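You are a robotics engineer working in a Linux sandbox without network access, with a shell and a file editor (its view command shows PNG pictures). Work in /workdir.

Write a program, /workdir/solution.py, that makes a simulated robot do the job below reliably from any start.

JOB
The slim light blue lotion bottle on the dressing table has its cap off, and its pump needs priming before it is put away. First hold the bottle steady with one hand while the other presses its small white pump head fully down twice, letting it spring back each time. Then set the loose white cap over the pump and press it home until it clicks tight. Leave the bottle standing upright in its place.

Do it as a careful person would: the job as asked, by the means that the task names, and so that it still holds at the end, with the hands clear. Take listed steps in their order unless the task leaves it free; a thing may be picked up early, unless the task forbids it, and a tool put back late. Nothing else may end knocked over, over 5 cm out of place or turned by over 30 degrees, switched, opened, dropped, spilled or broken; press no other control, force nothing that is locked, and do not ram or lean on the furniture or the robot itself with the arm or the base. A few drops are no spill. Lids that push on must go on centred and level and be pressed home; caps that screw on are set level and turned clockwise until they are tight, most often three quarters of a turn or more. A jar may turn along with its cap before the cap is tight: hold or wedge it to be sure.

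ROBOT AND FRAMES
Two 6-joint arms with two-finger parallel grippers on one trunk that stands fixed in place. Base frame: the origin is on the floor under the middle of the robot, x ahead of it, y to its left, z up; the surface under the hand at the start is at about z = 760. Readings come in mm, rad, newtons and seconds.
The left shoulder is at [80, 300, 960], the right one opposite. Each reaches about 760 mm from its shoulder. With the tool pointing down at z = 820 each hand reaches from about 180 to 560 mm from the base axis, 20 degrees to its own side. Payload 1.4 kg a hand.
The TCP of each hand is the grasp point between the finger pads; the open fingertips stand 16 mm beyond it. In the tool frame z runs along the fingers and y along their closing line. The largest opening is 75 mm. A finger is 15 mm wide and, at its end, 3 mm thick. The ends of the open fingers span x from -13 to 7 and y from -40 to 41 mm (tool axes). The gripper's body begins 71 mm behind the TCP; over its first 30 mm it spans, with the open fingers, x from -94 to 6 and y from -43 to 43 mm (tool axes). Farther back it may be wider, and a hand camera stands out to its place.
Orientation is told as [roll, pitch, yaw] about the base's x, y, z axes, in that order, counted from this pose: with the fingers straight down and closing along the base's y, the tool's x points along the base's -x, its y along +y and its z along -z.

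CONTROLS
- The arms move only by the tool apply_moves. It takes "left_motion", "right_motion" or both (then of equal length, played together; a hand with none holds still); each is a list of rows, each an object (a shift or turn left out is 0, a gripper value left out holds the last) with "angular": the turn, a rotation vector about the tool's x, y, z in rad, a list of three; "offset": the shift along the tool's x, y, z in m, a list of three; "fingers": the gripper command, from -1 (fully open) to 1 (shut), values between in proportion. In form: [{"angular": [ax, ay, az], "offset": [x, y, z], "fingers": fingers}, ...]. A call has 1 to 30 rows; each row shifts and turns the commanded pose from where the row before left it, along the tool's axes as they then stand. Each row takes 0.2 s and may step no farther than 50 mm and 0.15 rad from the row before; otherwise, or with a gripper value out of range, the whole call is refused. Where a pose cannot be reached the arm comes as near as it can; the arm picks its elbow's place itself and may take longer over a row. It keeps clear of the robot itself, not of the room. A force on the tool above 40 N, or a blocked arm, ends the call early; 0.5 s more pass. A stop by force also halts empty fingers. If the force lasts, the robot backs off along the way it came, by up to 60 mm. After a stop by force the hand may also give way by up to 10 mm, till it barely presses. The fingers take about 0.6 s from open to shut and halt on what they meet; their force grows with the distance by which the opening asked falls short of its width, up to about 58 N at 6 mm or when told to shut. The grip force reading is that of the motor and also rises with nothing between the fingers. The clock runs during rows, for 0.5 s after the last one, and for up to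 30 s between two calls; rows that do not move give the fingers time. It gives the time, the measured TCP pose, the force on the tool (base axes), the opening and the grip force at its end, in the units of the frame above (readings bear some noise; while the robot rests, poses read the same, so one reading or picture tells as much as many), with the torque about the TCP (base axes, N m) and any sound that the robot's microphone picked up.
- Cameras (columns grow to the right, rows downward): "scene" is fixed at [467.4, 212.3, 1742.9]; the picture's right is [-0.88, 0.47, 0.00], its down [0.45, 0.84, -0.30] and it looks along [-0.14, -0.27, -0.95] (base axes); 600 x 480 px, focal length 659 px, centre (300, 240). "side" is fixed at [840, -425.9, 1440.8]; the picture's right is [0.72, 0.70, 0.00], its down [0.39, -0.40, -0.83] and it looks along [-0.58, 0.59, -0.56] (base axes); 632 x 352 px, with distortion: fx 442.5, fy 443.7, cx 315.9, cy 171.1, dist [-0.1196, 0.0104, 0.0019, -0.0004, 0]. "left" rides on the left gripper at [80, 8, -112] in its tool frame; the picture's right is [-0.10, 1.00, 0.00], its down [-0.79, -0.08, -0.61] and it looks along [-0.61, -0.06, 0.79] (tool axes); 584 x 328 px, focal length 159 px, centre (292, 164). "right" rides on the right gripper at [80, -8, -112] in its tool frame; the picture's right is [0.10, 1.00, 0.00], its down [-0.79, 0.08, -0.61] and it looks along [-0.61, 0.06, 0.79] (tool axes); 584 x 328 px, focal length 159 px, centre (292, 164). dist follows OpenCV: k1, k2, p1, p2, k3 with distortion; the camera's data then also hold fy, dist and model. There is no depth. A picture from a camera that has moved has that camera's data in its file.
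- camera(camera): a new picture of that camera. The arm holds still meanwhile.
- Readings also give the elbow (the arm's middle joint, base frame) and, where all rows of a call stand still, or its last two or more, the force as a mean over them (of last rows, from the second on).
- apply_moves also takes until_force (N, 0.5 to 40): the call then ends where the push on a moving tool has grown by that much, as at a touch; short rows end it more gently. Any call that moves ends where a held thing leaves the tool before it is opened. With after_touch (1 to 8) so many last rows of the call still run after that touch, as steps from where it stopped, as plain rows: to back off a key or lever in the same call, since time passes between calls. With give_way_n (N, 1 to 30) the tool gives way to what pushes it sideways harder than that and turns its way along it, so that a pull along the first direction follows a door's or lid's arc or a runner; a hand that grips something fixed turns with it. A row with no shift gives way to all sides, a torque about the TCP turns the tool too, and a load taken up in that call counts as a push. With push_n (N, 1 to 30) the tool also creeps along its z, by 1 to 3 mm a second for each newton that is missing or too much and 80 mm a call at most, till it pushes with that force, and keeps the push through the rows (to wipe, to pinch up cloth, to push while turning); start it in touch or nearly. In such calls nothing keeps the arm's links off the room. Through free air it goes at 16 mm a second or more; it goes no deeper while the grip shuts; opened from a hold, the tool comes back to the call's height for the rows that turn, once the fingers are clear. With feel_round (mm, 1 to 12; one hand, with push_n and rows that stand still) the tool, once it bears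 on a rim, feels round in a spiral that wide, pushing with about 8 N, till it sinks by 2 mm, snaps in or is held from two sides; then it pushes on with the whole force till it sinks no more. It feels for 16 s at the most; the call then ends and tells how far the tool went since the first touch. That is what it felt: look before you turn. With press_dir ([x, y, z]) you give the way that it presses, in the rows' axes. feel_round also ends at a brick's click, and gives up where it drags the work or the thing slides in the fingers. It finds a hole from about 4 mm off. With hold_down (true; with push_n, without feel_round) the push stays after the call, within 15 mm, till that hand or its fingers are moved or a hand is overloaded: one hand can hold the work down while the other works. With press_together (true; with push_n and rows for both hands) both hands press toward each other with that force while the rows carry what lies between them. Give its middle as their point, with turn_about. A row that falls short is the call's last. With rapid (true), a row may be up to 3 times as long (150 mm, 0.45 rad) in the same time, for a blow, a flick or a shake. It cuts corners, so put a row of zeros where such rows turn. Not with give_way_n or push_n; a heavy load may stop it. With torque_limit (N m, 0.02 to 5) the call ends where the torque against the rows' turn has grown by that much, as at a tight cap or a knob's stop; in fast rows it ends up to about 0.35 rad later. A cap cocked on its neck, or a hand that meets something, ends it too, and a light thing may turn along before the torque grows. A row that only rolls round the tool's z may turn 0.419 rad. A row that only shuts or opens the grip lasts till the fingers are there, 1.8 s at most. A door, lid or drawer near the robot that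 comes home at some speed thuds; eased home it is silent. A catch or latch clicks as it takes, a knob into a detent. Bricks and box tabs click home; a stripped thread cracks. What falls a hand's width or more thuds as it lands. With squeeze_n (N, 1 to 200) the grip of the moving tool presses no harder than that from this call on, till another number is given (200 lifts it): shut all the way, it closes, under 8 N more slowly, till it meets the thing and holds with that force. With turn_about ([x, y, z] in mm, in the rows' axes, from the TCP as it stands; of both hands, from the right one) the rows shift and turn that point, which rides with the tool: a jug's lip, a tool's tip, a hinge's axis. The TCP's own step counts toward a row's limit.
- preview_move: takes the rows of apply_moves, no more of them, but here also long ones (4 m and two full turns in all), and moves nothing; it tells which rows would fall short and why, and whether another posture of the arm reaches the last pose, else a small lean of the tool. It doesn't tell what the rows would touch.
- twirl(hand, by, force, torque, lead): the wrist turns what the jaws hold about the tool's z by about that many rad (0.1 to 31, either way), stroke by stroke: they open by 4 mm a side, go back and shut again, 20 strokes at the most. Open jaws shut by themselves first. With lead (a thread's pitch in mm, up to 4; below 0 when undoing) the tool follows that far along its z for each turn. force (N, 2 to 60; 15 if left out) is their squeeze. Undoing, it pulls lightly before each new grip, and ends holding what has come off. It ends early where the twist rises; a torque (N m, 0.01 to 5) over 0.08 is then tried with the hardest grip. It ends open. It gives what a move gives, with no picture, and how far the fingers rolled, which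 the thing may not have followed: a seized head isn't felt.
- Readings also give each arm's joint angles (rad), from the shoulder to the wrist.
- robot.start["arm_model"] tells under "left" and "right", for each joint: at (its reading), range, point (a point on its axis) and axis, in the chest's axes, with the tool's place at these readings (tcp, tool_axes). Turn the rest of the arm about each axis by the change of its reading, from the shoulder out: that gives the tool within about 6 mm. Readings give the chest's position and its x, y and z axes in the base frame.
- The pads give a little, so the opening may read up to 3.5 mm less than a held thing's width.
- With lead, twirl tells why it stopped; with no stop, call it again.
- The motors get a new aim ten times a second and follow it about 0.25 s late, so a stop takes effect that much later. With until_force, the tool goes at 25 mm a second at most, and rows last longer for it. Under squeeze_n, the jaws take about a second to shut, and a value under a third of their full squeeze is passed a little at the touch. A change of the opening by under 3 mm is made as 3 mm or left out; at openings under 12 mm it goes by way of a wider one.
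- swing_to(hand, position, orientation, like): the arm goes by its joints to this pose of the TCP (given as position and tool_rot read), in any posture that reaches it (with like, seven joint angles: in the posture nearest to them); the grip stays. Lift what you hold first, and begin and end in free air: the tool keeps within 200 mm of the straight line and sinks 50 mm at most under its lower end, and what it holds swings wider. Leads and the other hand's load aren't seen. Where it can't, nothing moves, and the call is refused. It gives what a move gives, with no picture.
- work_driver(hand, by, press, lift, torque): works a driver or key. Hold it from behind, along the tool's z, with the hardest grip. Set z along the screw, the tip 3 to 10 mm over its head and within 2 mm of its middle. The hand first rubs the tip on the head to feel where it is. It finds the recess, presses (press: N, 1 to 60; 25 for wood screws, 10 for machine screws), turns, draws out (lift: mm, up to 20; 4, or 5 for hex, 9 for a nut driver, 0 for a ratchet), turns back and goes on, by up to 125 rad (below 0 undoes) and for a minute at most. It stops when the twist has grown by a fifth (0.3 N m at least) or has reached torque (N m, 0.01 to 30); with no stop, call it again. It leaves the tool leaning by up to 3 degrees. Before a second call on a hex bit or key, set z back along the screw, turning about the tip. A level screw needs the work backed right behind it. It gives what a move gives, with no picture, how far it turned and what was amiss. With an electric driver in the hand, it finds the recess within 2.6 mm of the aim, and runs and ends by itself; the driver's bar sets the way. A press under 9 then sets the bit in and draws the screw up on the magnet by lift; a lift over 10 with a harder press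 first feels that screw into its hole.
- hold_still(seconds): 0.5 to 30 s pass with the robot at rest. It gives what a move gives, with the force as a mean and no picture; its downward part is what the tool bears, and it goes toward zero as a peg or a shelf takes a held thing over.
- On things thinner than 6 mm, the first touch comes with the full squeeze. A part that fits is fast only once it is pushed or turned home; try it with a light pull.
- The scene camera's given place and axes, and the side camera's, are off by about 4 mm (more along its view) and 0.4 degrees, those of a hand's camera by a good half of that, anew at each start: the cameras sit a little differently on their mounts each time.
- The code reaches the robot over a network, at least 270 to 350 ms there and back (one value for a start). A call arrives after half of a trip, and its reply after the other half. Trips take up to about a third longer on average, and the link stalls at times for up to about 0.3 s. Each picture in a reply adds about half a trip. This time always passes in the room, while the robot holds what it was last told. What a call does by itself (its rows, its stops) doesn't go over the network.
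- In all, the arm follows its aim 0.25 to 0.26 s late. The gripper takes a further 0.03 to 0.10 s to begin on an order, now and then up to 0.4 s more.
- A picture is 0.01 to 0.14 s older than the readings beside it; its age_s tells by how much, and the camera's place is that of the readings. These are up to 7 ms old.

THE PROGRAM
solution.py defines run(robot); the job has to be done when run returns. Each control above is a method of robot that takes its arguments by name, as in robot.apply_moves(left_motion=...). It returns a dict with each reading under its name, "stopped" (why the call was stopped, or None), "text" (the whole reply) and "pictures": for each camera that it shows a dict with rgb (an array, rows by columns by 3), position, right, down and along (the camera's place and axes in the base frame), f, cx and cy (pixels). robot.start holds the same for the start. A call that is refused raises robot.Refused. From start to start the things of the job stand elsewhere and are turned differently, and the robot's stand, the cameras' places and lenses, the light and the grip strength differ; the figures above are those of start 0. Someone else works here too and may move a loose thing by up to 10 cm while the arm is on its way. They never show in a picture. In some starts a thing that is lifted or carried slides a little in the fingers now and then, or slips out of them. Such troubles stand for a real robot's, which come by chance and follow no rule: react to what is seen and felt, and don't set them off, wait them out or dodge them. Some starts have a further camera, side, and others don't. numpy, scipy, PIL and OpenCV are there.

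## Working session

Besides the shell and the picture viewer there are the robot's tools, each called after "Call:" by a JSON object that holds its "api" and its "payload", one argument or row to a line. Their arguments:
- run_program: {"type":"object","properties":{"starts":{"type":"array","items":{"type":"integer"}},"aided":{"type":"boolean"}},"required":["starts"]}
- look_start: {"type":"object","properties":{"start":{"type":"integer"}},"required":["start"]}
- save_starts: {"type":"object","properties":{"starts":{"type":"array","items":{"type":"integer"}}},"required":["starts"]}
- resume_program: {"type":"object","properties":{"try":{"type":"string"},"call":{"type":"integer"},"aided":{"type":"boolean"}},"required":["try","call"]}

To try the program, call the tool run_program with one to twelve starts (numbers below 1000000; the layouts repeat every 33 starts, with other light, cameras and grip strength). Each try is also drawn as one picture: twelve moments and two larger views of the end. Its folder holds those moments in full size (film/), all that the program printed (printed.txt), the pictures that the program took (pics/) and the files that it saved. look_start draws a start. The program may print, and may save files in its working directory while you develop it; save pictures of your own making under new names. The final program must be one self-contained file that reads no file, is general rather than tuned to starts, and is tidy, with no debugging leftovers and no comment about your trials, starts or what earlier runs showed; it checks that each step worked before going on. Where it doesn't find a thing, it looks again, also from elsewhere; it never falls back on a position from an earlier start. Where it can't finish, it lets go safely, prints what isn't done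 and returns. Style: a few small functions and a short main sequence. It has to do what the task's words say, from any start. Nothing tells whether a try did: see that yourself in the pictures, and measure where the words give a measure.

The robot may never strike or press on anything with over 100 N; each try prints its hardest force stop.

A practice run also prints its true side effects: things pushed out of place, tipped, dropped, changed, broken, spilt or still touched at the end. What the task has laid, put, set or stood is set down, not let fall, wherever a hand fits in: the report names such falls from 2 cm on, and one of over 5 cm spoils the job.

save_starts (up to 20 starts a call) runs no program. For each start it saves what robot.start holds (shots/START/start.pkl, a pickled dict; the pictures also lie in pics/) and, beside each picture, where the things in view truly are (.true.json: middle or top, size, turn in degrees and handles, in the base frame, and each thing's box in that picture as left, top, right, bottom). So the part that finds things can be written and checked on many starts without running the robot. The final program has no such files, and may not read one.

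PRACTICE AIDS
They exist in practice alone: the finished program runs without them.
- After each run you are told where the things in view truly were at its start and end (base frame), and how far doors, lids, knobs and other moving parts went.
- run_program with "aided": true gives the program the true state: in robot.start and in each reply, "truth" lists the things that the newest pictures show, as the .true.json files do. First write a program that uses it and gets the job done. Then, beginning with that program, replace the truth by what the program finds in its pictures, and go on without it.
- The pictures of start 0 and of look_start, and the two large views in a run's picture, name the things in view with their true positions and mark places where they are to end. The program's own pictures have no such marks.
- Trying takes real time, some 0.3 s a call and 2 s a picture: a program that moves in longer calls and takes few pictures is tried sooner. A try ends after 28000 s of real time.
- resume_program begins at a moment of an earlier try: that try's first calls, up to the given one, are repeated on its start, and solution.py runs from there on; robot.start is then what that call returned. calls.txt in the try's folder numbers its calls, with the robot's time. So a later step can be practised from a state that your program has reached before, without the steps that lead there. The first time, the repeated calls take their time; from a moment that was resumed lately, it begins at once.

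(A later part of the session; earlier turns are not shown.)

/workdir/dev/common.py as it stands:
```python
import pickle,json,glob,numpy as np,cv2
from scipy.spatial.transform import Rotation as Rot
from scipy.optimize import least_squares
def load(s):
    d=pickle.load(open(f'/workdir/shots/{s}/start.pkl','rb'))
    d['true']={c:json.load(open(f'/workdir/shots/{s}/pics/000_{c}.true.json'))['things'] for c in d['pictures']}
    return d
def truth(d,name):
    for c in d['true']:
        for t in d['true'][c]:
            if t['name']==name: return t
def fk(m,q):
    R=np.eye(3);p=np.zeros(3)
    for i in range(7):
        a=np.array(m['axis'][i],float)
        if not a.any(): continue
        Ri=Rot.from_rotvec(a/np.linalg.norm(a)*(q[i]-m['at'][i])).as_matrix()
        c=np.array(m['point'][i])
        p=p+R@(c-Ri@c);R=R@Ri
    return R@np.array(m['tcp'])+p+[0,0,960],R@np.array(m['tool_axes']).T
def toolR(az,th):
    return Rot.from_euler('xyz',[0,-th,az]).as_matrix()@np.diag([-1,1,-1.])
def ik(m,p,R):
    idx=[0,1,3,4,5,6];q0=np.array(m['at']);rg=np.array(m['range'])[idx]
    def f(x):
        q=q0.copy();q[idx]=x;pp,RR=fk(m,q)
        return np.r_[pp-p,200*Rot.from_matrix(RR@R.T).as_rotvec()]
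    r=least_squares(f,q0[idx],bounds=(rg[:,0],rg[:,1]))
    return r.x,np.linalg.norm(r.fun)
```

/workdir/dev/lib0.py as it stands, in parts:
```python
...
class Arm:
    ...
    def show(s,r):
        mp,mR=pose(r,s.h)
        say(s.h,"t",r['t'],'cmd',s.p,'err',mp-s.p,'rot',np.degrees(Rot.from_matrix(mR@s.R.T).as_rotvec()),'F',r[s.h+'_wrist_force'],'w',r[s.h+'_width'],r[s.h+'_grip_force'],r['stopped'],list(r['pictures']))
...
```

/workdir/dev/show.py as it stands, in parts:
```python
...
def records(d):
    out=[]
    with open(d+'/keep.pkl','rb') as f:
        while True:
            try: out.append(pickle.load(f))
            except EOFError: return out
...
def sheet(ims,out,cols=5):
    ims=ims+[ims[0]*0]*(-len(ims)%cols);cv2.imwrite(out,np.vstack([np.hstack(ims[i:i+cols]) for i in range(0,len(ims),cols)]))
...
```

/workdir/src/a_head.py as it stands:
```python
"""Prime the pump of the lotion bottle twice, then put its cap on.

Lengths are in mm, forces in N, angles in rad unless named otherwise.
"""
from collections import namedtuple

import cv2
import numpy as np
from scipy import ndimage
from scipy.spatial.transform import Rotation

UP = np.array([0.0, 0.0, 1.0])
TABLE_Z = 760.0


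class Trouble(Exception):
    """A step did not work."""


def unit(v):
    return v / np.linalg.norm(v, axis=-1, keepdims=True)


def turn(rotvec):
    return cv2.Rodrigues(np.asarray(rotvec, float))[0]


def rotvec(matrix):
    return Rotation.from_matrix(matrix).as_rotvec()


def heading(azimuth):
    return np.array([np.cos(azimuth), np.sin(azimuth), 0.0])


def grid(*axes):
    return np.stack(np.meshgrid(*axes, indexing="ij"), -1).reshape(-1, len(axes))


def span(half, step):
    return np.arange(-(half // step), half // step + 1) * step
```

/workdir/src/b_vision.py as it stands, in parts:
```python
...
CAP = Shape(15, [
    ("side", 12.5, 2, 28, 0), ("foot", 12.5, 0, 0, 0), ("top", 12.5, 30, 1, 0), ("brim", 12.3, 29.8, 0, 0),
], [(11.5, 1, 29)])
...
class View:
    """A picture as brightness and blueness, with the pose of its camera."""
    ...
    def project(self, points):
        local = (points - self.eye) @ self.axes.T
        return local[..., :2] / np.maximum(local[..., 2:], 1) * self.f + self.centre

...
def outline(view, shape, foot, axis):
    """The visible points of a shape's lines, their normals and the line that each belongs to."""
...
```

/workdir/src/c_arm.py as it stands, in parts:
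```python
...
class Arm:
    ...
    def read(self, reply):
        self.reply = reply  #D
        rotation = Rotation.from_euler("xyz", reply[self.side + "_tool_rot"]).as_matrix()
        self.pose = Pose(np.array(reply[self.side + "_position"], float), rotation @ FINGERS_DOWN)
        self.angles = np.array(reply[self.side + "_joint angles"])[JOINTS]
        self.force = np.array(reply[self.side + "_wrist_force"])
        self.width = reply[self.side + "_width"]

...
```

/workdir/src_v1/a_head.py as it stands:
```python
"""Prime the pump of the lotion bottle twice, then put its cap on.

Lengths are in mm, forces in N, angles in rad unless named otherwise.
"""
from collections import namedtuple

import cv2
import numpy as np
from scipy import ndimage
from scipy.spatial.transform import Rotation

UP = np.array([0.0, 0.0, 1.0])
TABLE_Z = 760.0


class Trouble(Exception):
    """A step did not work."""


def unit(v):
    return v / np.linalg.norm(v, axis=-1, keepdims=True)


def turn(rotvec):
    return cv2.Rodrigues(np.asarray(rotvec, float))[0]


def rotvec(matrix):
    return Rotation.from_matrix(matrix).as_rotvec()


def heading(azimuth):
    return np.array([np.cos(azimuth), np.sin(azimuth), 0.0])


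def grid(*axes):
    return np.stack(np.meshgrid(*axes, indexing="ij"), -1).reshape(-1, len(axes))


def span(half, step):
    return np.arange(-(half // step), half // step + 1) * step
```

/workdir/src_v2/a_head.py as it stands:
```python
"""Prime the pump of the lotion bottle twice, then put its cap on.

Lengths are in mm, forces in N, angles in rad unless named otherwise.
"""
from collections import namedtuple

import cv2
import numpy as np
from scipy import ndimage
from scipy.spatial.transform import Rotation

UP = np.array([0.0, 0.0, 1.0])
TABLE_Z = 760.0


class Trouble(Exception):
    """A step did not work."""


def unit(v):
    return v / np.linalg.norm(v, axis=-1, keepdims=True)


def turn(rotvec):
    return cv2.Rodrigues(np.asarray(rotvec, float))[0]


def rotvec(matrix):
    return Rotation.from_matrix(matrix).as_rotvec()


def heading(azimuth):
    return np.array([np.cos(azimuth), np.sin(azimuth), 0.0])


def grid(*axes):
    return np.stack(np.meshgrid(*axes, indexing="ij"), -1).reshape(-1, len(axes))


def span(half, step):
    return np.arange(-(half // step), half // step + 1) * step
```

```bash
cd /workdir; python3 dev/sum.py 025; cat src/x_hook.py; cat lg.sh sm.sh; ls runs | tail -30
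```

```text
025_start101 
  hold left [-75 45 26] aim3 13N/3.1 20N/4.0 29N/4.0 S128.75; 13N/2.9 19N/4.0 28N/4.0 MOVED[-5,-1,0] S128.25; 
  pick right [40 38] 69 
  cap [30. 35.9] MOVED[5,1,0] MOVED[8,4,0] al4 V [-5.9 0.7 116.3] T -28,-0,115.5 -> [-23.5 0.3 113.6] 7.5 T -25,-1,115.5 b 0.0,0.0; MOVED[7,4,0] al3 V [-1.5 0.2 116.1] T -9,-1,115.5 -> [0.3 0.3 108.1] 0.4 T -0,0,108.5 b -2.3,0.6; 
  hold left [-75 45 26] aim2 ['heard: snap'] 13N 
  END 2 True B [386, -133, 818] tilt 0 | P [386, -133, 886] now -0.0 | C [386, -133, 882] tilt 0
025_start103 
  hold left [-70 50 26] aim1 11N/2.9 20N/4.0 31N/4.0 S128.75; 11N/2.8 19N/4.0 30N/4.0 S128.75; 
  pick right [40 38] 124 !!the right hand cannot reach its place!! 
  cap [10. 37.5] al5 V [-5.7 1.8 116.7] T -9,1,115.5 -> [-1.9 -0.1 110.2] 1.1 T -2,-1,109.5 b 0.6,-0.1; 
  hold left [-70 50 26] MOVED[-6,-5,0] aim0 13N ['heard: snap'] 20N 
  END 2 True B [519, -181, 818] tilt 0 | P [519, -181, 886] now -0.0 | C [519, -181, 882] tilt 0
025_start105 
  hold right [70 -50 32] aim3 11N/3.0 20N/4.0 28N/4.0 S128.5; 11N/2.5 22N/4.0 29N/4.0 S129.75; 
  pick left [-20 42] 30 
  cap [-20. 42.2] al4 V [-6.6 -0.3 116.2] T -14,-1,115.5 -> [2.3 -0.1 110.3] 3.0 T 0,0,111.5 b -1.8,-0.0; MOVED[6,0,0] MOVED[5,-5,0] al4 V [-6.5 -0.2 116.9] T -16,-0,116.5 -> [-6.4 0.3 114.] 3.4 T -11,0,115.5 b 0.0,0.0; al5 V [-4.5 -0.1 117.2] T -14,-1,117.5 -> [2.2 -0.4 109.8] 2.6 T -1,-0,111.5 b -0.5,-0.2; 
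  hold right [65 -55 36] aim?6 aim10 aim4 aim4 aim1 13N ['heard: snap'] 22N 
  END 2 True B [576, 66, 818] tilt 0 | P [576, 66, 886] now -0.0 | C [576, 66, 882] tilt 0
025_start110 
  hold left [-65 55 26] aim1 13N/3.1 20N/4.0 30N/4.0 S128.75; 12N/2.8 21N/4.0 32N/4.0 S129.0; 
  pick right [40 38] 110 
  cap [20. 37.4] MOVED[5,-1,0] al3 V [-6.2 -0.9 116.4] T -13,-1,116.5 -> [1. 0.2 107.7] 0.3 T -0,0,108.5 b -1.8,0.0; 
  hold left [-60 60 30] aim2 ['heard: snap'] 10N 
  END 2 True B [570, -152, 818] tilt 0 | P [570, -152, 886] now -0.0 | C [570, -152, 882] tilt 0
025_start113 
  hold left [-65 55 26] aim1 13N/3.2 20N/4.0 31N/4.0 MOVED[-5,-4,0] S128.5; 12N/2.8 19N/4.0 29N/4.0 S128.5; 
  pick left [-90 42] 28 
  cap [-40. 42.] al4 V [-4.9 -0.5 115.6] T -12,-1,114.5 -> [-4.7 0.3 117.] 7.2 T -3,0,115.5 b 0.1,0.8; MOVED[0,-5,1] al4 V [-1.1 -0.2 116.5] T -9,-1,116.5 -> [-2.8 0.3 116.] 6.8 T -1,0,113.5 b -0.4,0.4; MOVED[3,-6,-1] al13 V [-4. -0.6 116.5] T -12,-1,115.5 -> [-5.4 0.3 114.4] 3.1 T -9,0,116.5 b 0.0,0.0; !!the cap does not go over the collar!! 
  cap [-40. 33.1] al7 V [-5. -0.8 111.9] T -14,-1,116.5 -> [-3.4 0.3 121.] 9.7 T -5,-0,121.5 b 0.0,0.0; al12 V [2.6 -1.4 112.8] T -24,-1,118.5 -> [-17.3 1.6 127.2] 5.1 T -21,0,129.5 b 0.0,0.0; al6 V [-1. -0.2 116.7] T -19,-1,122.5 -> [-6.3 2.9 121.3] 7.4 T -9,3,122.5 b 0.0,0.0; !!the cap does not go over the collar!! !!there is no way to reach the pump!! !!there is no way to reach the pump!! !!there is no way to reach the pump!! !!there is no way to reach the pump!! !!there is no way to reach the pump!! !!there is no way to reach the pump!! 
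  END 2 False B [518, -31, 818] tilt 0 | P [518, -31, 886] now -0.0 | C [371, 346, 954] tilt 25
025_start115 
  hold right [70 -50 26] aim4 aim1 11N/2.7 21N/4.0 30N/4.0 MOVED[-6,6,0] S129.25; 10N/2.5 20N/4.0 28N/4.0 S132.5; !!the pump head did not go down!! 
  hold right [65 -55 26] aim5 aim5 aim5 aim?4 aim7 !!the fingertip does not settle over the bottle!! 
  hold left [-60 60 42] aim1 13N/3.0 20N/4.0 21N/4.0 S128.5; 
  pick right [0 50] 19 
  cap [40. 52.2] MOVED[4,5,0] al3 V [-5.4 0.3 115.7] T -9,-0,115.5 -> [21.5 -0.3 108.7] 4.9 T -1,1,108.5 b -1.2,0.3; MOVED[5,3,0] al9 V [-8.8 0.8 115.8] T -38,0,104.1 -> [-9.6 1.7 98.8] 10.4 T -36,3,98.5 b 0.0,0.0; al5 V [-6.1 -1.2 116.7] T -70,1,105.5 -> [6.3 4.2 99.8] 8.1 T -54,5,111.5 b 0.0,0.0; !!the cap does not go over the collar!! 
  cap [40. 58.9] al17 V [-10.5 0.6 114.] T -80,4,95.5 -> [-31.7 2.3 101.2] 9.8 T -67,5,106.5 b 0.0,0.0; al7 V [-5.1 -0.7 115.5] T -51,2,104.5 -> [-13.7 0.9 119.8] 11.9 T -40,2,102.5 b 0.0,0.0; !!the cap does not go over the collar!! 
  cap [40. 63.6] MOVED[1,5,0] MOVED[5,3,0] MOVED[6,5,0] al18 V [-11.7 1. 116.1] T -12,2,120.5 -> [5.2 0.7 120.1] 11.5 T 2,2,120.5 b 0.0,0.0; al11 V [-21.3 -0.6 110.5] T -20,1,116.5 -> [-1.1 -1.1 118.3] 10.4 T 1,-1,120.5 b 0.0,0.0; !!the cap does not go over the collar!! 
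  cap [40. 72.3] !!the bottle is not where it was!! 
  cap [40. 72.3] !!the bottle is not where it was!! 
  cap [40. 72.3] MOVED[4,5,0] MOVED[7,5,0] al12 V [-14.8 0.8 111.9] T -29,2,115.5 -> [-10.7 -0.9 112.8] 5.0 T -12,1,112.5 b 0.0,0.0; MOVED[3,5,0] al5 V [-7.4 0.7 115.7] T -26,2,116.5 -> [-20.1 2.6 115.8] 9.1 T -12,2,118.5 b 0.0,0.0; MOVED[4,4,0] !!the cap does not go over the collar!! 
  END 2 False B [579, 134, 818] tilt 0 | P [579, 134, 886] now -0.0 | C [572, 131, 911] tilt 58
025_start118 
  hold right [70 -50 32] aim3 aim1 11N/2.5 20N/4.0 30N/4.0 MOVED[-4,4,0] S128.75; 10N/2.3 22N/4.0 27N/4.0 S128.75; 
  pick left [-10 42] 26 
  cap [-30. 42.8] al6 V [-5. 0.5 115.7] T -12,0,115.5 -> [4.7 2.8 116.3] 9.8 T 4,3,116.5 b 0.0,0.0; MOVED[-7,3,0] al4 V [-7.6 0.3 116.8] T -14,1,116.5 -> [0.3 0.2 112.4] 4.2 T -0,1,113.5 b 0.0,0.0; MOVED[-5,4,0] al6 V [-8.3 0.8 116.] T -14,1,115.5 -> [2.7 -0.3 111.] 3.8 T -1,-0,112.5 b 0.0,0.0; MOVED[-5,3,0] al5 V [-11.8 0.8 116.1] T -17,1,115.5 -> [0.1 0.5 111.2] 3.0 T 0,0,111.5 b 0.0,0.0; !!the cap does not go over the collar!! 
  cap [-30. 46.4] MOVED[-5,3,0] al5 V [-5.1 -0.3 115.9] T -10,-0,115.5 -> [7.4 -0.4 115.3] 9.3 T 4,-1,116.5 b 0.0,0.0; al4 V [-7.8 -0.1 116.9] T -15,-0,116.5 -> [1.6 -0.1 114.4] 6.5 T -2,-0,115.5 b 0.0,0.0; al4 V [-9.8 0.5 116.9] T -17,1,116.5 -> [-1.6 -0.2 115.3] 6.4 T -3,-1,115.5 b 0.0,0.0; al5 V [-7.7 -0.5 115.7] T -17,0,115.5 -> [-7.5 -0.4 114.8] 3.7 T -10,-0,116.5 b 0.0,0.0; !!the cap does not go over the collar!! 
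  cap [-30. 42.] al3 V [-4.4 -0.2 116.8] T -13,1,116.5 -> [-0. -0.5 114.9] 6.4 T -4,0,116.5 b 0.0,0.0; al4 V [-3.1 0.2 116.2] T -13,1,116.5 -> [2. -0.1 112.2] 4.7 T 0,0,113.5 b 0.0,0.0; MOVED[-5,5,0] al5 V [-7.7 -0.1 115.1] T -14,0,114.5 -> [-2.3 0.1 114.6] 5.6 T -5,-1,115.5 b 0.0,0.0; MOVED[7,-3,0] al4 V [-5.8 0.6 116.7] T -12,0,116.5 -> [1. -0.2 114.5] 6.5 T -1,0,115.5 b 0.0,0.0; !!the cap does not go over the collar!! 
  cap [-30. 42.9] MOVED[-6,6,0] al3 V [-5.7 -0.6 115.5] T -15,-0,115.5 -> [2.1 -0.2 110.] 2.7 T 0,0,111.5 b 0.0,0.0; 
  hold left [-55 65 42] aim2 12N ['heard: snap'] 21N MOVED[-5,-6,0] 
  END 2 True B [530, 66, 818] tilt 0 | P [530, 66, 886] now -0.0 | C [530, 66, 882] tilt 0
025_start122 
  hold right [65 -55 26] aim1 14N/3.5 20N/4.0 31N/4.0 S128.5; 14N/3.4 20N/4.0 29N/4.0 MOVED[-5,4,0] S128.5; 
  pick left [-70 38] 20 
  cap [-40. 39.] MOVED[4,-3,1] al4 V [-6.1 0.7 116.6] T -11,-0,115.5 -> [2.5 0.2 115.4] 7.8 T -3,-1,111.1 b 7.0,0.6; MOVED[-8,6,-1] al5 V [-6.8 0.3 115.8] T -14,-2,115.5 -> [-0.8 0.2 109.7] 1.2 T 0,-0,108.5 b 0.8,-0.1; 
  hold right [70 -50 26] aim6 aim4 aim4 aim6 !!the bottle is not where it was!! 
  hold left [-60 60 26] aim2 ['heard: snap'] 13N 
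  END 2 True B [352, 83, 818] tilt 0 | P [352, 83, 886] now -0.0 | C [352, 83, 882] tilt 0


def see_rim(job, way, bottle):
    view = job.carrier.look()
    bottle = sight(view, BOTTLE, bottle, 6)
    frame = turn(np.cross(UP, bottle.axis)) @ turn(way.azimuth * UP)
    return bottle, (cap_in_hand(job, view).foot - bottle.foot) @ frame


def line_up(job, way, bottle, height, back, tip, within):
    for _ in range(4):
        job.carrier.go(cap_stance(way, bottle, job.grip, height, back, tip), within=within, pace=6)
        bottle, rim = see_rim(job, way, bottle)
        DBG("ALIGN V", rim, rel(job.carrier, way))
        if np.linalg.norm((rim - [-back, 0, height]) * [0.4, 1, 1]) < within:
            break
    return bottle


def run(robot):
    job = Job(robot)
    let_go(job)
    pick_cap(job)
    arm = job.carrier
    way = plan_capping(arm, np.arctan2(-job.grip.axis[0], -job.grip.axis[2]), job.grip.foot, job.bottle)
    bottle = approach(way, BOTTLE, job.bottle, way.stations[:2])
    for k in range(9):
        deg, z, back = ((18, 1.3, 4), (24, 2, 4), (12, 0.8, 3))[k % 3]
        tip = np.radians(deg)
        bottle = line_up(job, way, bottle, HEAD_TOP + 8, back, tip, 5)
        bottle = line_up(job, way, bottle, COLLAR_TOP + 8, back, tip, 3)
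        bottle = line_up(job, way, bottle, COLLAR_TOP + z, back, tip, 1.1)
        for height, b, t, push in ((COLLAR_TOP + z - 0.5, -back, tip, 0), (COLLAR_TOP - 3, -back - 1, tip, 1), (CAP_LOOSE, -back, 0, 2)):
            arm.go(cap_stance(way, bottle, job.grip, height, b, t), pace=3, push=-push * bottle.axis)
            DBG("HOOK", rel(arm, way))
        bottle, rim = see_rim(job, way, bottle)
        DBG("SEAT", deg, rim, rel(arm, way), state(arm.reply['truth'])[:22])
        if arm.snapped: break
        arm.go(cap_stance(way, bottle, job.grip, COLLAR_TOP + 10), pace=4)
#!/bin/bash
# usage: lg.sh run [grep pattern]
cd /workdir; grep -E "${2:-.}" runs/$1/log.txt | sed 's/  */ /g; s/\[ /[/g; s/ \]/]/g' | cut -c1-200
#!/bin/bash
# usage: sm.sh runprefix : summary of the logs
cd /workdir; for d in runs/$1*; do echo "== $d"; ./lg.sh ${d#runs/} "${2:-^(PLAN|STROKE|ALIGN|HOOK|SEAT|RELEASED|TROUBLE|END)|TEXT}" | sed -E '/^PUSH/{s/ B \[[^]]*\]//; s/\| P \[[^]]*\]//; s/\| C \[[0-9]+, -?[0-9]+, / C /}' | cut -c1-130; done
014_start2
014_start3
015_start0
015_start20
015_start27
015_start7
016_start7
017_start7
018_start0
018_start7
019_start5
020_start0
021_start20
021_start27
021_start5
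021_start7
022_start27
022_start5
023_start20
024_start20
024_start23
024_start27
025_start101
025_start103
025_start105
025_start110
025_start113
025_start115
025_start118
025_start122
```

```bash
cd /workdir; python3 dev/sum.py 024;  python3 dev/sum.py 023; ./lg.sh 022_start5 'HOOK|SEAT|EXP|TRIAL' | head -70
```

```text
024_start20 
  hold left [-55 65 26] aim1 13N/3.7 21N/4.0 31N/4.0 S129.0; 11N/3.3 21N/4.0 32N/4.0 S129.0; 
  pick left [-80 38] 8 
  cap [-40. 38.] MOVED[6,-5,1] al3 V [-3.9 0.9 116.] T -11,0,115.5 -> [3.4 -0.5 109.3] T -3,-1,111.2; MOVED[-7,2,-1] 
  hold left [-55 65 26] aim1 13N ['heard: snap'] 22N 
  END 2 True B [419, 45, 818] tilt 0 | P [419, 45, 886] now -0.0 | C [419, 45, 882] tilt 0
024_start23 
  hold right [65 -55 26] aim5 aim1 12N/3.3 19N/4.0 30N/4.0 S128.5; 13N/3.2 20N/4.0 31N/4.0 S128.75; 
  pick left [-70 42] 17 
  cap [-40. 42.6] MOVED[5,-4,2] al3 V [-5.8 0.4 115.8] T -9,0,114.5 -> [7.3 0.2 108.] T -3,-1,112.0; MOVED[-11,7,-2] MOVED[6,-4,2] al5 V [-7.7 0.3 115.3] T -11,-0,114.5 -> [-2.7 0.4 110.7] T -3,-1,110.1; MOVED[-15,11,-2] 
  hold right [70 -50 26] aim9 aim1 ['heard: snap'] 15N 
  END 2 True B [347, 86, 818] tilt 0 | P [347, 86, 886] now -0.0 | C [347, 86, 882] tilt 0
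024_start27 
  hold right [65 -55 44] aim4 aim1 14N/3.2 21N/4.0 23N/4.0 S129.25; 13N/2.9 22N/4.0 22N/4.0 S129.25; 
  pick left [-30 46] 63 
  cap [-30. 47.6] al3 V [-4.7 0.4 116.5] T -12,1,115.5 -> [1.9 0.2 107.5] T 0,0,107.5; 
  hold right [65 -55 46] aim5 aim2 ['heard: snap'] 13N MOVED[5,-1,0] 
  END 2 True B [606, 31, 818] tilt 0 | P [606, 31, 886] now -0.0 | C [606, 31, 882] tilt 0
023_start20 
  hold left [-55 65 26] aim1 14N/3.4 22N/4.0 31N/4.0 S128.5; 14N/3.6 21N/4.0 32N/4.0 S128.5; 
  pick left [-80 38] 8 
  cap [-40. 36.2] al7 V [0.2 1.2 120.6] T 0,0,119.5 -> [6.4 0.2 110.8] T 12,1,114.5; MOVED[-139,59,-375] ['heard: thud'] MOVED[-64,43,-426] !!the bottle is not where it was!! !!the bottle or its cap is not to be seen!! !!the bottle or its cap is not to be seen!! !!the bottle or its cap is not to be seen!! !!the bottle or its cap is not to be seen!! !!the bottle or its cap is not to be seen!! !!the bottle or its cap is not to be seen!! !!the bottle or its cap is not to be seen!! 
  END 2 False B [217, 151, 17] tilt 90 | P [193, 215, 17] now -0.0 | C [347, 352, 962] tilt 21
HOOK T -4,0,113.4 Bt 1.1,0.4 Ct 19 Fz 1
HOOK T -6,-0,111.3 Bt 2.2,0.8 Ct 19 Fz 2
HOOK T 1,0,108.5 Bt 0.0,0.0 Ct 0 Fz 2
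SEAT 18 [-0.6 0.2 108.2] T 1,0,108.5 Bt 0.0,0.0 Ct 0 Fz 2 B [591, 119, 818] tilt
HOOK T -8,0,115.4 Bt 1.1,0.4 Ct 26 Fz 0
HOOK T -8,-1,111.2 Bt 1.8,0.0 Ct 26 Fz 2
HOOK T 0,0,108.5 Bt 0.0,0.0 Ct 2 Fz 2
SEAT 24 [0.5 0.5 107.9] T 0,0,108.5 Bt 0.0,0.0 Ct 2 Fz 2 B [592, 119, 818] tilt
HOOK T -4,-0,117.4 Bt 1.3,-0.1 Ct 14 Fz 0
HOOK T -4,-0,111.5 Bt 0.7,-0.3 Ct 13 Fz 3
HOOK T 0,0,108.5 Bt 0.0,0.0 Ct 1 Fz 1
SEAT 12 [0.5 0.1 107.8] T 0,0,108.5 Bt 0.0,0.0 Ct 1 Fz 1 B [592, 118, 818] tilt
HOOK T -6,-0,114.4 Bt 1.3,-0.1 Ct 20 Fz 0
HOOK T -6,-0,111.3 Bt 1.8,0.0 Ct 20 Fz 3
HOOK T 0,0,108.5 Bt 0.5,0.2 Ct 2 Fz 1
SEAT 18 [-1.7 0.3 107.8] T 0,0,108.5 Bt 0.5,0.2 Ct 2 Fz 1 B [593, 119, 818] tilt
HOOK T -7,-0,117.4 Bt 0.7,-0.3 Ct 26 Fz 1
HOOK T -8,0,111.3 Bt 1.8,0.0 Ct 26 Fz 3
HOOK T -0,1,108.5 Bt 0.0,0.0 Ct 2 Fz 2
SEAT 24 [0.7 0. 107.9] T -0,1,108.5 Bt 0.0,0.0 Ct 2 Fz 2 B [593, 118, 818] tilt
HOOK T -3,-0,114.5 Bt 0.0,0.0 Ct 13 Fz 0
HOOK T -3,-0,111.5 Bt 0.5,0.2 Ct 13 Fz 2
HOOK T 0,0,108.5 Bt 0.0,0.0 Ct 1 Fz 2
SEAT 12 [-0.8 -0.1 107.7] T 0,0,108.5 Bt 0.0,0.0 Ct 1 Fz 2 B [593, 118, 818] tilt
HOOK T -5,0,115.4 Bt 0.5,0.2 Ct 20 Fz 0
HOOK T -5,0,111.4 Bt 1.1,0.4 Ct 19 Fz 3
HOOK T -0,1,108.5 Bt 0.0,0.0 Ct 1 Fz 0
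SEAT 18 [1.4 0.3 107.8] T -0,1,108.5 Bt 0.0,0.0 Ct 1 Fz 0 B [594, 118, 818] tilt
HOOK T -8,0,113.3 Bt 1.3,-0.1 Ct 27 Fz 2
HOOK T -8,-1,111.2 Bt 2.3,0.2 Ct 27 Fz 4
HOOK T -1,-0,108.5 Bt 1.6,0.6 Ct 3 Fz 4
SEAT 24 [-1.3 0. 108.] T -1,-0,108.5 Bt 1.6,0.6 Ct 3 Fz 4 B [595, 119, 818] tilt
HOOK T -4,1,113.4 Bt 1.3,-0.1 Ct 14 Fz 1
HOOK T -4,-0,111.4 Bt 1.8,0.0 Ct 14 Fz 3
HOOK T 0,0,107.5 Bt 0.5,0.2 Ct 2 Fz 2
SEAT 12 [-1.7 0.1 107.8] T 0,0,107.5 Bt 0.5,0.2 Ct 2 Fz 2 B [594, 118, 818] tilt
```

```bash
cd /workdir; cat dev/t12.py; cat dev/t18.py; cat dev/t15.py; ./lg.sh 025_start101 '' | awk '/PLAN cap/{f=1} f' | head -50
```

```text
import time,sys
exec(''.join(open('/workdir/'+f).read() for f in('src/a_head.py','dev/dbg.py','src/b_vision.py','src/c_arm.py','src/d_plan.py')))
DBG=lambda *a:None
from common import load,truth
class Rb: pass
for s in (map(int,sys.argv[1:]) if sys.argv[1:] else range(33)):
    d=load(s);r=Rb();r.start=d;arms=[Arm(r,x) for x in('left','right')]
    b,c=(Fit(np.r_[truth(d,n)['centre'][:2],760],UP,1) for n in('face lotion bottle','face lotion bottle cap'))
    t=time.time();D=lambda x:round(np.degrees(x))
    try:
        h,p=plan_pressing(arms,b,133,c);o=f"hold {h.arm.side[0]} {D(h.azimuth)} press {D(p.azimuth)} th {D(p.stations[-1].tilt)}"
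    except Trouble as e: o=str(e)
    t1=time.time();c0=c
    try:
      for k in range(3):
        w=plan_picking(arms,b,c);ok=suits_capping(w.arm,final_tilt(w),b);o+=f" | pick {w.arm.side[0]} {D(w.azimuth)} th {D(w.stations[-1].tilt)} room {clearance(w,c,BOTTLE,b):.0f}"
        if ok: break
        c=plan_clearing(w,b,c);o+=f" -> {c.foot[:2].round()}"
    except Trouble as e: o+=str(e)
    print(s,b.foot[:2].astype(int),c0.foot[:2].astype(int),o)
# usage: t18.py run [pair indices] : cap and bottle fits that share a picture
import sys
exec(open('/workdir/dev/show.py').read().split("if __name__")[0])
R=[r for r in records(sys.argv[1]) if 'fit' in r]
pairs=[(a,b) for a,b in zip(R,R[1:]) if a['shape']=='bottle' and b['shape']=='cap' and np.array_equal(a['picture']['rgb'],b['picture']['rgb'])]
print(len(pairs))
ims=[]
for i in map(int,sys.argv[2:]):
    a,b=pairs[i];v=View(a['picture']);foot,axis,sup=a['fit']
    c=v.project(foot+124*axis);z=4.2;size=300
    M=np.array([[-z,0,size/2+z*c[0]],[0,-z,size/2+z*c[1]]],float)
    im=cv2.warpAffine(np.ascontiguousarray(a['picture']['rgb'][...,::-1]),M,(size,size),flags=cv2.INTER_CUBIC)
    for sh,r,col in((BOTTLE,a,(0,0,255)),(CAP,b,(0,200,0))):
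        for p in v.project(outline(v,sh,*r['fit'][:2])[0]): cv2.circle(im,tuple(map(int,np.round(M@np.r_[p,1]))),1,col,-1)
    cv2.putText(im,f"{i} {sup:.2f} {b['fit'][2]:.2f} z {(b['fit'][0]-foot)@axis:.1f}",(3,13),0,0.45,(0,255,255),1);ims.append(im)
sheet(ims,'/tmp/m.png',5)
import sys
exec(open('/workdir/dev/show.py').read().split("if __name__")[0])
R=[r for r in records(sys.argv[1]) if r.get('shape')=='bottle']
idx=list(map(int,sys.argv[2:]))
print(len(R),[(i,r['doubt']) for i,r in enumerate(R)])
ims=[]
for i in idx:
    r=R[i];v=View(r['picture']);foot,axis,sup=r['fit']
    c=v.project(foot+118*axis);z=4;size=260
    M=np.array([[-z,0,size/2+z*c[0]],[0,-z,size/2+z*c[1]]],float)
    im=cv2.warpAffine(np.ascontiguousarray(r['picture']['rgb'][...,::-1]),M,(size,size),flags=cv2.INTER_CUBIC)
    im=np.clip(255*(im/np.percentile(im,99.5))**0.7,0,255).astype(np.uint8)
    cv2.putText(im,f"{i} {sup:.2f}",(3,13),0,0.45,(0,255,255),1);ims.append(im)
sheet(ims,'/tmp/m.png',5)
PLAN cap [30. 35.9]
go right [298.5 -179.4 950.8] err [-2.7 -1.2 -4.3] F [2.9 3.2 1.7] w 22.0 t 125.8 | B [367, -144, 818] tilt 0 | P [367, -144, 886] now -0.0 | C [288, -186, 954] tilt 3
find bottle 0.7 0.88 moved [-0.4 -0.6 1.1] -> [363.6 -142.6 761.1] [1.1 -2.1]
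go right [348.9 -158.7 931.8] err [1.8 2.5 5.2] F [-3.3 -1.3 -0.6] w 21.4 t 128.9 | B [367, -144, 818] tilt 0 | P [367, -144, 886] now -0.0 | C [332, -170, 929] tilt 3
go right [348.9 -158.7 931.8] err [1. 1.2 1.5] F [0.6 -0.4 -4.9] w 21.4 t 130.0 | B [367, -144, 818] tilt 0 | P [367, -144, 886] now -0.0 | C [334, -170, 932] tilt 4
find bottle 0.76 0.84 moved [0.3 3.6 -0.9] -> [363.9 -139. 760.3] [1.5 -1.8]
go right [370.6 -142.3 921.1] err [-1.5 0.1 1.] F [1.8 -0.6 0.9] w 21.4 t 134.4 | B [367, -144, 818] tilt 0 | P [367, -144, 886] now -0.0 | C [358, -152, 916] tilt 24
find cap 0.58 0.64 moved [13.1 6.7 2.6] -> [377.8 -139.5 902.9] [-17.9 -11.1]
GRIP [10.7 -1.1 14.9] 34.3 0.64
find bottle 0.8 0.91 moved [-0.8 2.4 0.4] -> [363.1 -136.6 760.6] [1.3 -2.5]
ALIGN V [11.5 -2.9 142.5] T -12,-2,141.5 Bt 0.0,0.0 Ct 24 Fz 1
go right [356.5 -148.1 918.7] err [-4.1 -2. -6.7] F [4.9 2. 0.6] w 21.4 t 136.7 | B [367, -144, 818] tilt 0 | P [367, -144, 886] now -0.0 | C [346, -156, 921] tilt 24
go right [356.5 -148.1 918.7] err [-0.2 0.4 0.1] F [0.9 -0.8 0.] w 21.4 t 138.0 | B [367, -144, 818] tilt 0 | P [367, -144, 886] now -0.0 | C [342, -158, 915] tilt 23
find cap 0.5 0.61 moved [-0.9 -0.1 0.7] -> [361.3 -145.7 902.] [-18.2 -12.6]
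GRIP [10.6 -0.7 13.8] 32.7 0.61
find bottle 0.74 0.9 moved [-0.2 -0.8 -0.4] -> [362.9 -137.4 760.2] [1.4 -2.6]
ALIGN V [-5.2 0.8 142.] T -29,0,140.5 Bt 0.0,0.0 Ct 23 Fz 0
go right [357.3 -148. 899.2] err [0.1 -0.2 -0.2] F [-0.6 0. 3.6] w 21.4 t 140.6 | B [367, -144, 818] tilt 0 | P [367, -144, 886] now -0.0 | C [343, -158, 896] tilt 22
find cap 0.5 0.62 moved [0.4 0.2 0.1] -> [361.8 -145. 882.8] [-17.2 -12.7]
GRIP [10.2 -0.7 14.2] 31.9 0.62
find bottle 0.78 0.91 moved [0.6 -0.7 0.1] -> [363.5 -138.1 760.2] [1.2 -2.7]
ALIGN V [-4.4 1.1 122.7] T -28,-0,121.5 Bt 0.0,0.0 Ct 22 Fz 4
go right [357.2 -148.7 892.8] err [2.2 -0.2 1.6] F [-3.1 0.3 1.] w 21.4 t 142.6 | B [367, -144, 818] tilt 0 | P [367, -144, 886] now -0.0 | C [340, -158, 888] tilt 21
go right [357.2 -148.7 892.8] err [1.1 0.6 1.4] F [-2.2 -1. -1.5] w 21.4 t 143.8 | B [367, -144, 818] tilt 0 | P [367, -144, 886] now -0.0 | C [341, -159, 888] tilt 21
go right [357.2 -148.7 892.8] err [-0.2 -0.1 -0.2] F [0.6 0.7 -2.7] w 21.4 t 144.8 | B [367, -144, 818] tilt 0 | P [367, -144, 886] now -0.0 | C [343, -158, 890] tilt 21
find cap 0.57 0.74 moved [-0.5 -0.6 0.3] -> [361.4 -146.5 876.6] [-17.7 -11.7]
GRIP [10.4 -1. 13.4] 31.7 0.74
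find bottle 0.77 0.82 moved [0.7 -0.7 0.2] -> [364.1 -138.8 760.4] [1.3 -2.6]
ALIGN V [-5.9 0.7 116.3] T -28,-0,115.5 Bt 0.0,0.0 Ct 21 Fz -3
go right [367.3 -143.7 892.2] err [1.2 0.3 2.2] F [-4.1 -1.1 1.1] w 21.4 t 147.3 | B [369, -144, 818] tilt 0 | P [369, -144, 886] now -0.0 | C [351, -153, 887] tilt 21
HOOK T -20,1,112.5 Bt 0.0,0.0 Ct 21 Fz 1
go right [367.2 -143.5 888.2] err [-1.5 -1.5 -1.7] F [-1.4 -1. 2.] w 21.4 t 148.5 | B [372, -142, 818] tilt 0 | P [372, -142, 886] now -0.0 | C [355, -152, 887] tilt 22
HOOK T -20,-0,112.5 Bt 0.0,0.0 Ct 22 Fz 2
go right [369. -142.4 887.8] err [-3.1 -0.6 -0.4] F [-1.3 -1.2 0.2] w 21.4 t 153.7 | B [377, -140, 818] tilt 0 | P [377, -140, 886] now -0.0 | C [358, -152, 889] tilt 8
HOOK T -22,-1,114.5 Bt 0.0,0.0 Ct 8 Fz 0
go right [368.1 -142.8 885.2] err [-4. -1. -1.6] F [-3.1 -2.6 0.4] w 21.4 t 156.7 | B [380, -139, 818] tilt 0 | P [380, -139, 886] now -0.0 | C [359, -152, 890] tilt 1
HOOK T -25,-1,115.5 Bt 0.0,0.0 Ct 1 Fz 0
find cap 0.58 0.88 moved [-13.8 -7.3 4.9] -> [357. -149.9 874.8] [1.2 -2.8]
GRIP [20.9 -0.1 0.8] 32.5 0.88
find bottle 0.62 0.78 moved [11.7 4.4 1.] -> [375.8 -134.5 761.4] [0.8 -2.]
SEAT [-23.5 0.3 113.6] 7.5 T -25,-1,115.5 b 0.0,0.0 Bt 1 Fz 0
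go right [372.5 -142.7 911.8] err [-1.6 -0.4 0.1] F [-0.3 0.2 -3.7] w 21.4 t 159.6 | B [379, -138, 818] tilt 0 | P [379, -138, 886] now -0.0 | C [360, -151, 914] tilt 2
go right [386.6 -135.1 919.6] err [-1.1 -1.8 -1.5] F [5.1 1.5 0.7] w 21.4 t 163.7 | B [379, -138, 818] tilt 0 | P [379, -138, 886] now -0.0 | C [373, -143, 918] tilt 22
find cap 0.52 0.88 moved [0.5 0.2 -0.] -> [377.7 -138.4 903.8] [-16.5 -12.2]
GRIP [20.6 -0.2 1.3] 33.0 0.88
find bottle 0.79 0.91 moved [0.4 3.5 -0.8] -> [376.3 -131. 760.6] [0.9 -2.5]
ALIGN V [-1.1 -0.6 143.3] T -8,-1,143.5 Bt 0.0,0.0 Ct 22 Fz 1
go right [386.2 -132.4 900.4] err [-0.5 -0.1 0.5] F [-2.8 -3. 1.5] w 21.4 t 166.3 | B [379, -138, 818] tilt 0 | P [379, -138, 886] now -0.0 | C [373, -143, 897] tilt 23
find cap 0.52 0.86 moved [0.3 -0. 0.] -> [377.2 -137.2 882.4] [-17.3 -12.6]
GRIP [20.4 -0.4 1.5] 32.7 0.86
```

```bash
cd /workdir; ./lg.sh 025_start101 '' | awk '/PLAN pick/{f=1} /PLAN cap/{f=0} f' | sed 's/| B .*| C/C/'; for r in runs/025* runs/024*; do echo $r; ./lg.sh ${r#runs/} '^GRIP' | cut -c6- | head -7 | tr '\n' ';'; echo; done; cat dev/show.py
```

```text
PLAN pick right [40. 38.] 69
fingers right 46 45.5
go right [295.1 -199.9 950.] err [1.2 -1. -4.4] F [3.2 -1.4 2.4] w 45.5 t 104.2 C [440, 50, 775] tilt 0
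find bottle 0.74 0.84 moved [-2.1 0.7 1.3] -> [361.9 -141.3 761.3] [1.3 -2.3]
go right [372. -8.9 946.5] err [1.2 -1.8 0.9] F [-5.6 -6. -2.4] w 45.5 t 107.5 C [440, 50, 775] tilt 0
find cap 0.68 0.63 moved [5.9 3.6 -8.8] -> [439.8 57.2 758.6] [1.3 -2.3]
go right [415.4 32.9 823.2] err [2.4 0.9 -0.2] F [-3.5 -3.9 2.4] w 45.5 t 110.9 C [440, 50, 775] tilt 0
find cap 0.63 0.79 moved [9.9 3.1 -1.8] -> [449.7 60.4 756.8] [1.3 -2.3]
go right [444.9 54.1 794.7] err [-0.7 0.3 -0.3] F [-6.8 -4.4 1.7] w 45.5 t 113.4 C [440, 50, 775] tilt 0
find cap 0.62 0.78 moved [-4.9 -2.6 3.4] -> [444.8 57.8 760.2] [1.3 -2.3]
go right [450.2 59.5 779.8] err [1.4 -0.2 -0.2] F [-2.5 -3. 2.2] w 45.5 t 115.3 C [440, 50, 775] tilt 0
find cap 0.56 0.83 moved [-11.3 -5.4 5.8] -> [438.4 54.9 762.6] [1.3 -2.3]
fingers right 0 22.1
find cap 0.61 0.87 moved [-9.3 -7.2 5.5] -> [440.4 53.2 762.3] [1.5 -1.9]
GRIP [21.1 -0.1 5.9] 38.7 0.87
go right [463.6 61.2 944.5] err [-3.9 -0.9 4.] F [-1.5 -1.3 -5.] w 22.0 t 122.3 C [455, 53, 935] tilt 5
find cap 0.64 0.86 moved [-0.6 -0.9 1.2] -> [456.9 53.7 923.8] [-1.4 -4.1]
GRIP [21. -0.4 4.3] 35.9 0.86
runs/025_start101
[21.1 -0.1 5.9] 38.7 0.87;[21. -0.4 4.3] 35.9 0.86;[10.7 -1.1 14.9] 34.3 0.64;[10.6 -0.7 13.8] 32.7 0.61;[10.2 -0.7 14.2] 31.9 0.62;[10.4 -1. 13.4] 31.7 0.74;[20.9 -0.1 0.8] 32.5 0.88;
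runs/025_start103
[15.2 -0.1 17.7] 37.5 0.87;[17.1 -0.1 15.4] 36.3 0.7;[16.7 -0.2 15.9] 36.1 0.75;[17.7 -0.2 17.7] 34.5 0.64;[16.8 -0.3 15.7] 34.6 0.71;[16.4 -0.2 15.7] 34.9 0.67;[17.3 -0.4 14.7] 34.4 0.62;
runs/025_start105
[19. -0.7 16.4] 42.3 0.87;[19.1 -0.7 16.6] 42.2 0.91;[18.6 -0.5 16.8] 42.5 0.89;[19.3 -0.1 16.6] 42.9 0.88;[19.4 -0.7 16.5] 42.8 0.91;[19.2 -0.3 16.5] 42.6 0.95;[19.3 -0.4 16.5] 42.8 0.86;
runs/025_start110
[14.4 0.3 17.1] 37.4 0.83;[14.8 0.4 17.] 37.4 0.86;[15.2 0.2 17.4] 37.7 0.71;[15. 0.1 17.7] 38.1 0.71;[15.5 -0.5 17.2] 37.7 0.82;[15.3 -0.1 16.7] 37.4 0.83;
runs/025_start113
[15.5 -1.9 17.4] 41.9 0.79;[14.8 -2.1 18.7] 42.0 0.91;[14.8 -0.2 17.2] 43.1 0.86;[14.7 -1.1 17.1] 43.3 0.92;[15.2 -0.7 17.4] 43.5 0.92;[15.1 -0.6 17.4] 43.5 0.95;[16. -0.1 16.8] 43.1 0.88;
runs/025_start115
[17.2 0. 13.6] 51.5 0.78;[18.4 -0.2 12.2] 52.2 0.83;[19. 0.9 12.5] 52.8 0.75;[18.7 0.5 12.5] 53.3 0.71;[19. 0.4 12.3] 53.5 0.72;[5.1 -0.6 29.6] 54.6 0.72;[-12.9 0.1 54.1] 54.7 0.76;
runs/025_start118
[19. -0.9 15.9] 43.2 0.8;[18.2 -0.9 16.4] 42.8 0.88;[19. -1.1 14.2] 45.0 0.86;[19.2 -0.6 14.4] 45.8 0.8;[19.5 -1. 13.9] 46.2 0.82;[20.2 -0.9 13.7] 46.2 0.83;[20.2 -1.1 13.9] 46.3 0.86;
runs/025_start122
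[15.2 -0.7 15.3] 37.9 0.8;[14.3 -0.6 16.5] 39.0 0.86;[15. -0.4 16.5] 37.4 0.82;[14.3 -0.4 16.6] 36.6 0.76;[14.4 -0.4 16.1] 36.8 0.83;[14.5 0.1 16.3] 36.6 0.8;[13.2 0.1 18.5] 33.7 0.79;
runs/024_start20
[14.1 2.1 14.7] 37.4 0.71;[12.5 2.5 15.] 38.0 0.78;[16.1 0.6 13.9] 39.5 0.71;[15.5 0.5 14.3] 39.9 0.74;[15.6 0.7 14.3] 40.1 0.78;[14.9 0.4 15.5] 41.2 0.76;
runs/024_start23
[14.1 0.2 17.] 44.1 0.76;[14.1 0.4 16.1] 42.6 0.84;[13.8 0.5 16.6] 43.0 0.82;[14.4 0.5 15.8] 43.2 0.8;[14.4 0.5 16.1] 43.1 0.8;[13.5 0. 16.5] 42.6 0.83;[14.2 0.4 16.2] 43.1 0.87;
runs/024_start27
[18.3 -0.3 14.6] 47.2 0.88;[18.4 -0.6 13.8] 47.6 0.91;[18. -0.1 14.] 47.9 0.91;[18.1 -0.3 14.1] 48.0 0.89;[18. -0. 14.3] 47.8 0.89;[18.6 -0.3 14.1] 47.8 0.84;
# usage: show.py rundir [indices] : draws the kept fits
import sys,pickle
exec(open('/workdir/src/a_head.py').read()+open('/workdir/src/b_vision.py').read())
def records(d):
    out=[]
    with open(d+'/keep.pkl','rb') as f:
        while True:
            try: out.append(pickle.load(f))
            except EOFError: return out
def tile(pic,items,label='',size=300,Z=None):
    v=View(pic);P=[v.project(outline(v,sh,f[0],f[1])[0]) for sh,f in items];A=np.vstack(P)
    A=A[v.shows(A)] if v.shows(A).any() else A
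    c=(A.min(0)+A.max(0))/2;half=max((A.max(0)-A.min(0)).max()*0.62,25);z=size/2/half
    sg=-1 if pic['rgb'].shape[0]<340 else 1
    M=np.array([[sg*z,0,size/2-sg*z*c[0]],[0,sg*z,size/2-sg*z*c[1]]])
    im=cv2.warpAffine(np.ascontiguousarray(pic['rgb'][...,::-1]),M,(size,size),flags=cv2.INTER_CUBIC)
    for p in np.vstack(P): cv2.circle(im,tuple(np.round(M@np.r_[p,1]).astype(int)),0,(0,0,255),-1)
    cv2.putText(im,label,(3,13),0,0.45,(0,255,255),1);return im
def sheet(ims,out,cols=5):
    ims=ims+[ims[0]*0]*(-len(ims)%cols);cv2.imwrite(out,np.vstack([np.hstack(ims[i:i+cols]) for i in range(0,len(ims),cols)]))
if __name__=='__main__':
    R=[r for r in records(sys.argv[1]) if 'fit' in r];idx=list(map(int,sys.argv[2:])) or range(len(R))
    sheet([tile(R[i]['picture'],[(BOTTLE if R[i]['shape']=='bottle' else CAP,R[i]['fit'])],f"{i} {R[i]['fit'][2]:.2f}") for i in idx],'/tmp/m.png')
```

```bash
cd /workdir; cat > dev/t23.py <<'E'
# usage: t23.py run idx... : cap fits, enlarged (raw and with outline)
import sys
exec(open('/workdir/dev/show.py').read().split("if __name__")[0])
R=[r for r in records(sys.argv[1]) if r.get('shape')=='cap']
ims=[]
for i in map(int,sys.argv[2:]):
    r=R[i];v=View(r['picture']);foot,axis,sup=r['fit']
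    c=v.project(foot+15*axis);z=4.5;size=280
    M=np.array([[-z,0,size/2+z*c[0]],[0,-z,size/2+z*c[1]]],float)
    im=cv2.warpAffine(np.ascontiguousarray(r['picture']['rgb'][...,::-1]),M,(size,size),flags=cv2.INTER_CUBIC)
    for p in v.project(outline(v,CAP,foot,axis)[0]): cv2.circle(im,tuple(map(int,np.round(M@np.r_[p,1]))),1,(0,0,255),-1)
    cv2.putText(im,f"{i} {sup:.2f} d {np.linalg.norm(foot-v.eye):.0f}",(3,13),0,0.45,(0,255,255),1);ims.append(im)
sheet(ims,'/tmp/m.png',5)
E
python3 dev/t23.py runs/025_start101 0 1 2 3 4 5 6 9 10 11; cp /tmp/m.png /tmp/m1.png;  python3 dev/t23.py runs/025_start115 6 8 9 10 11; python3 -c "
import cv2,numpy as np;cv2.imwrite('/tmp/m.png',np.vstack([cv2.imread('/tmp/m1.png'),cv2.imread('/tmp/m.png')]))"
```

```text
(no output)
```

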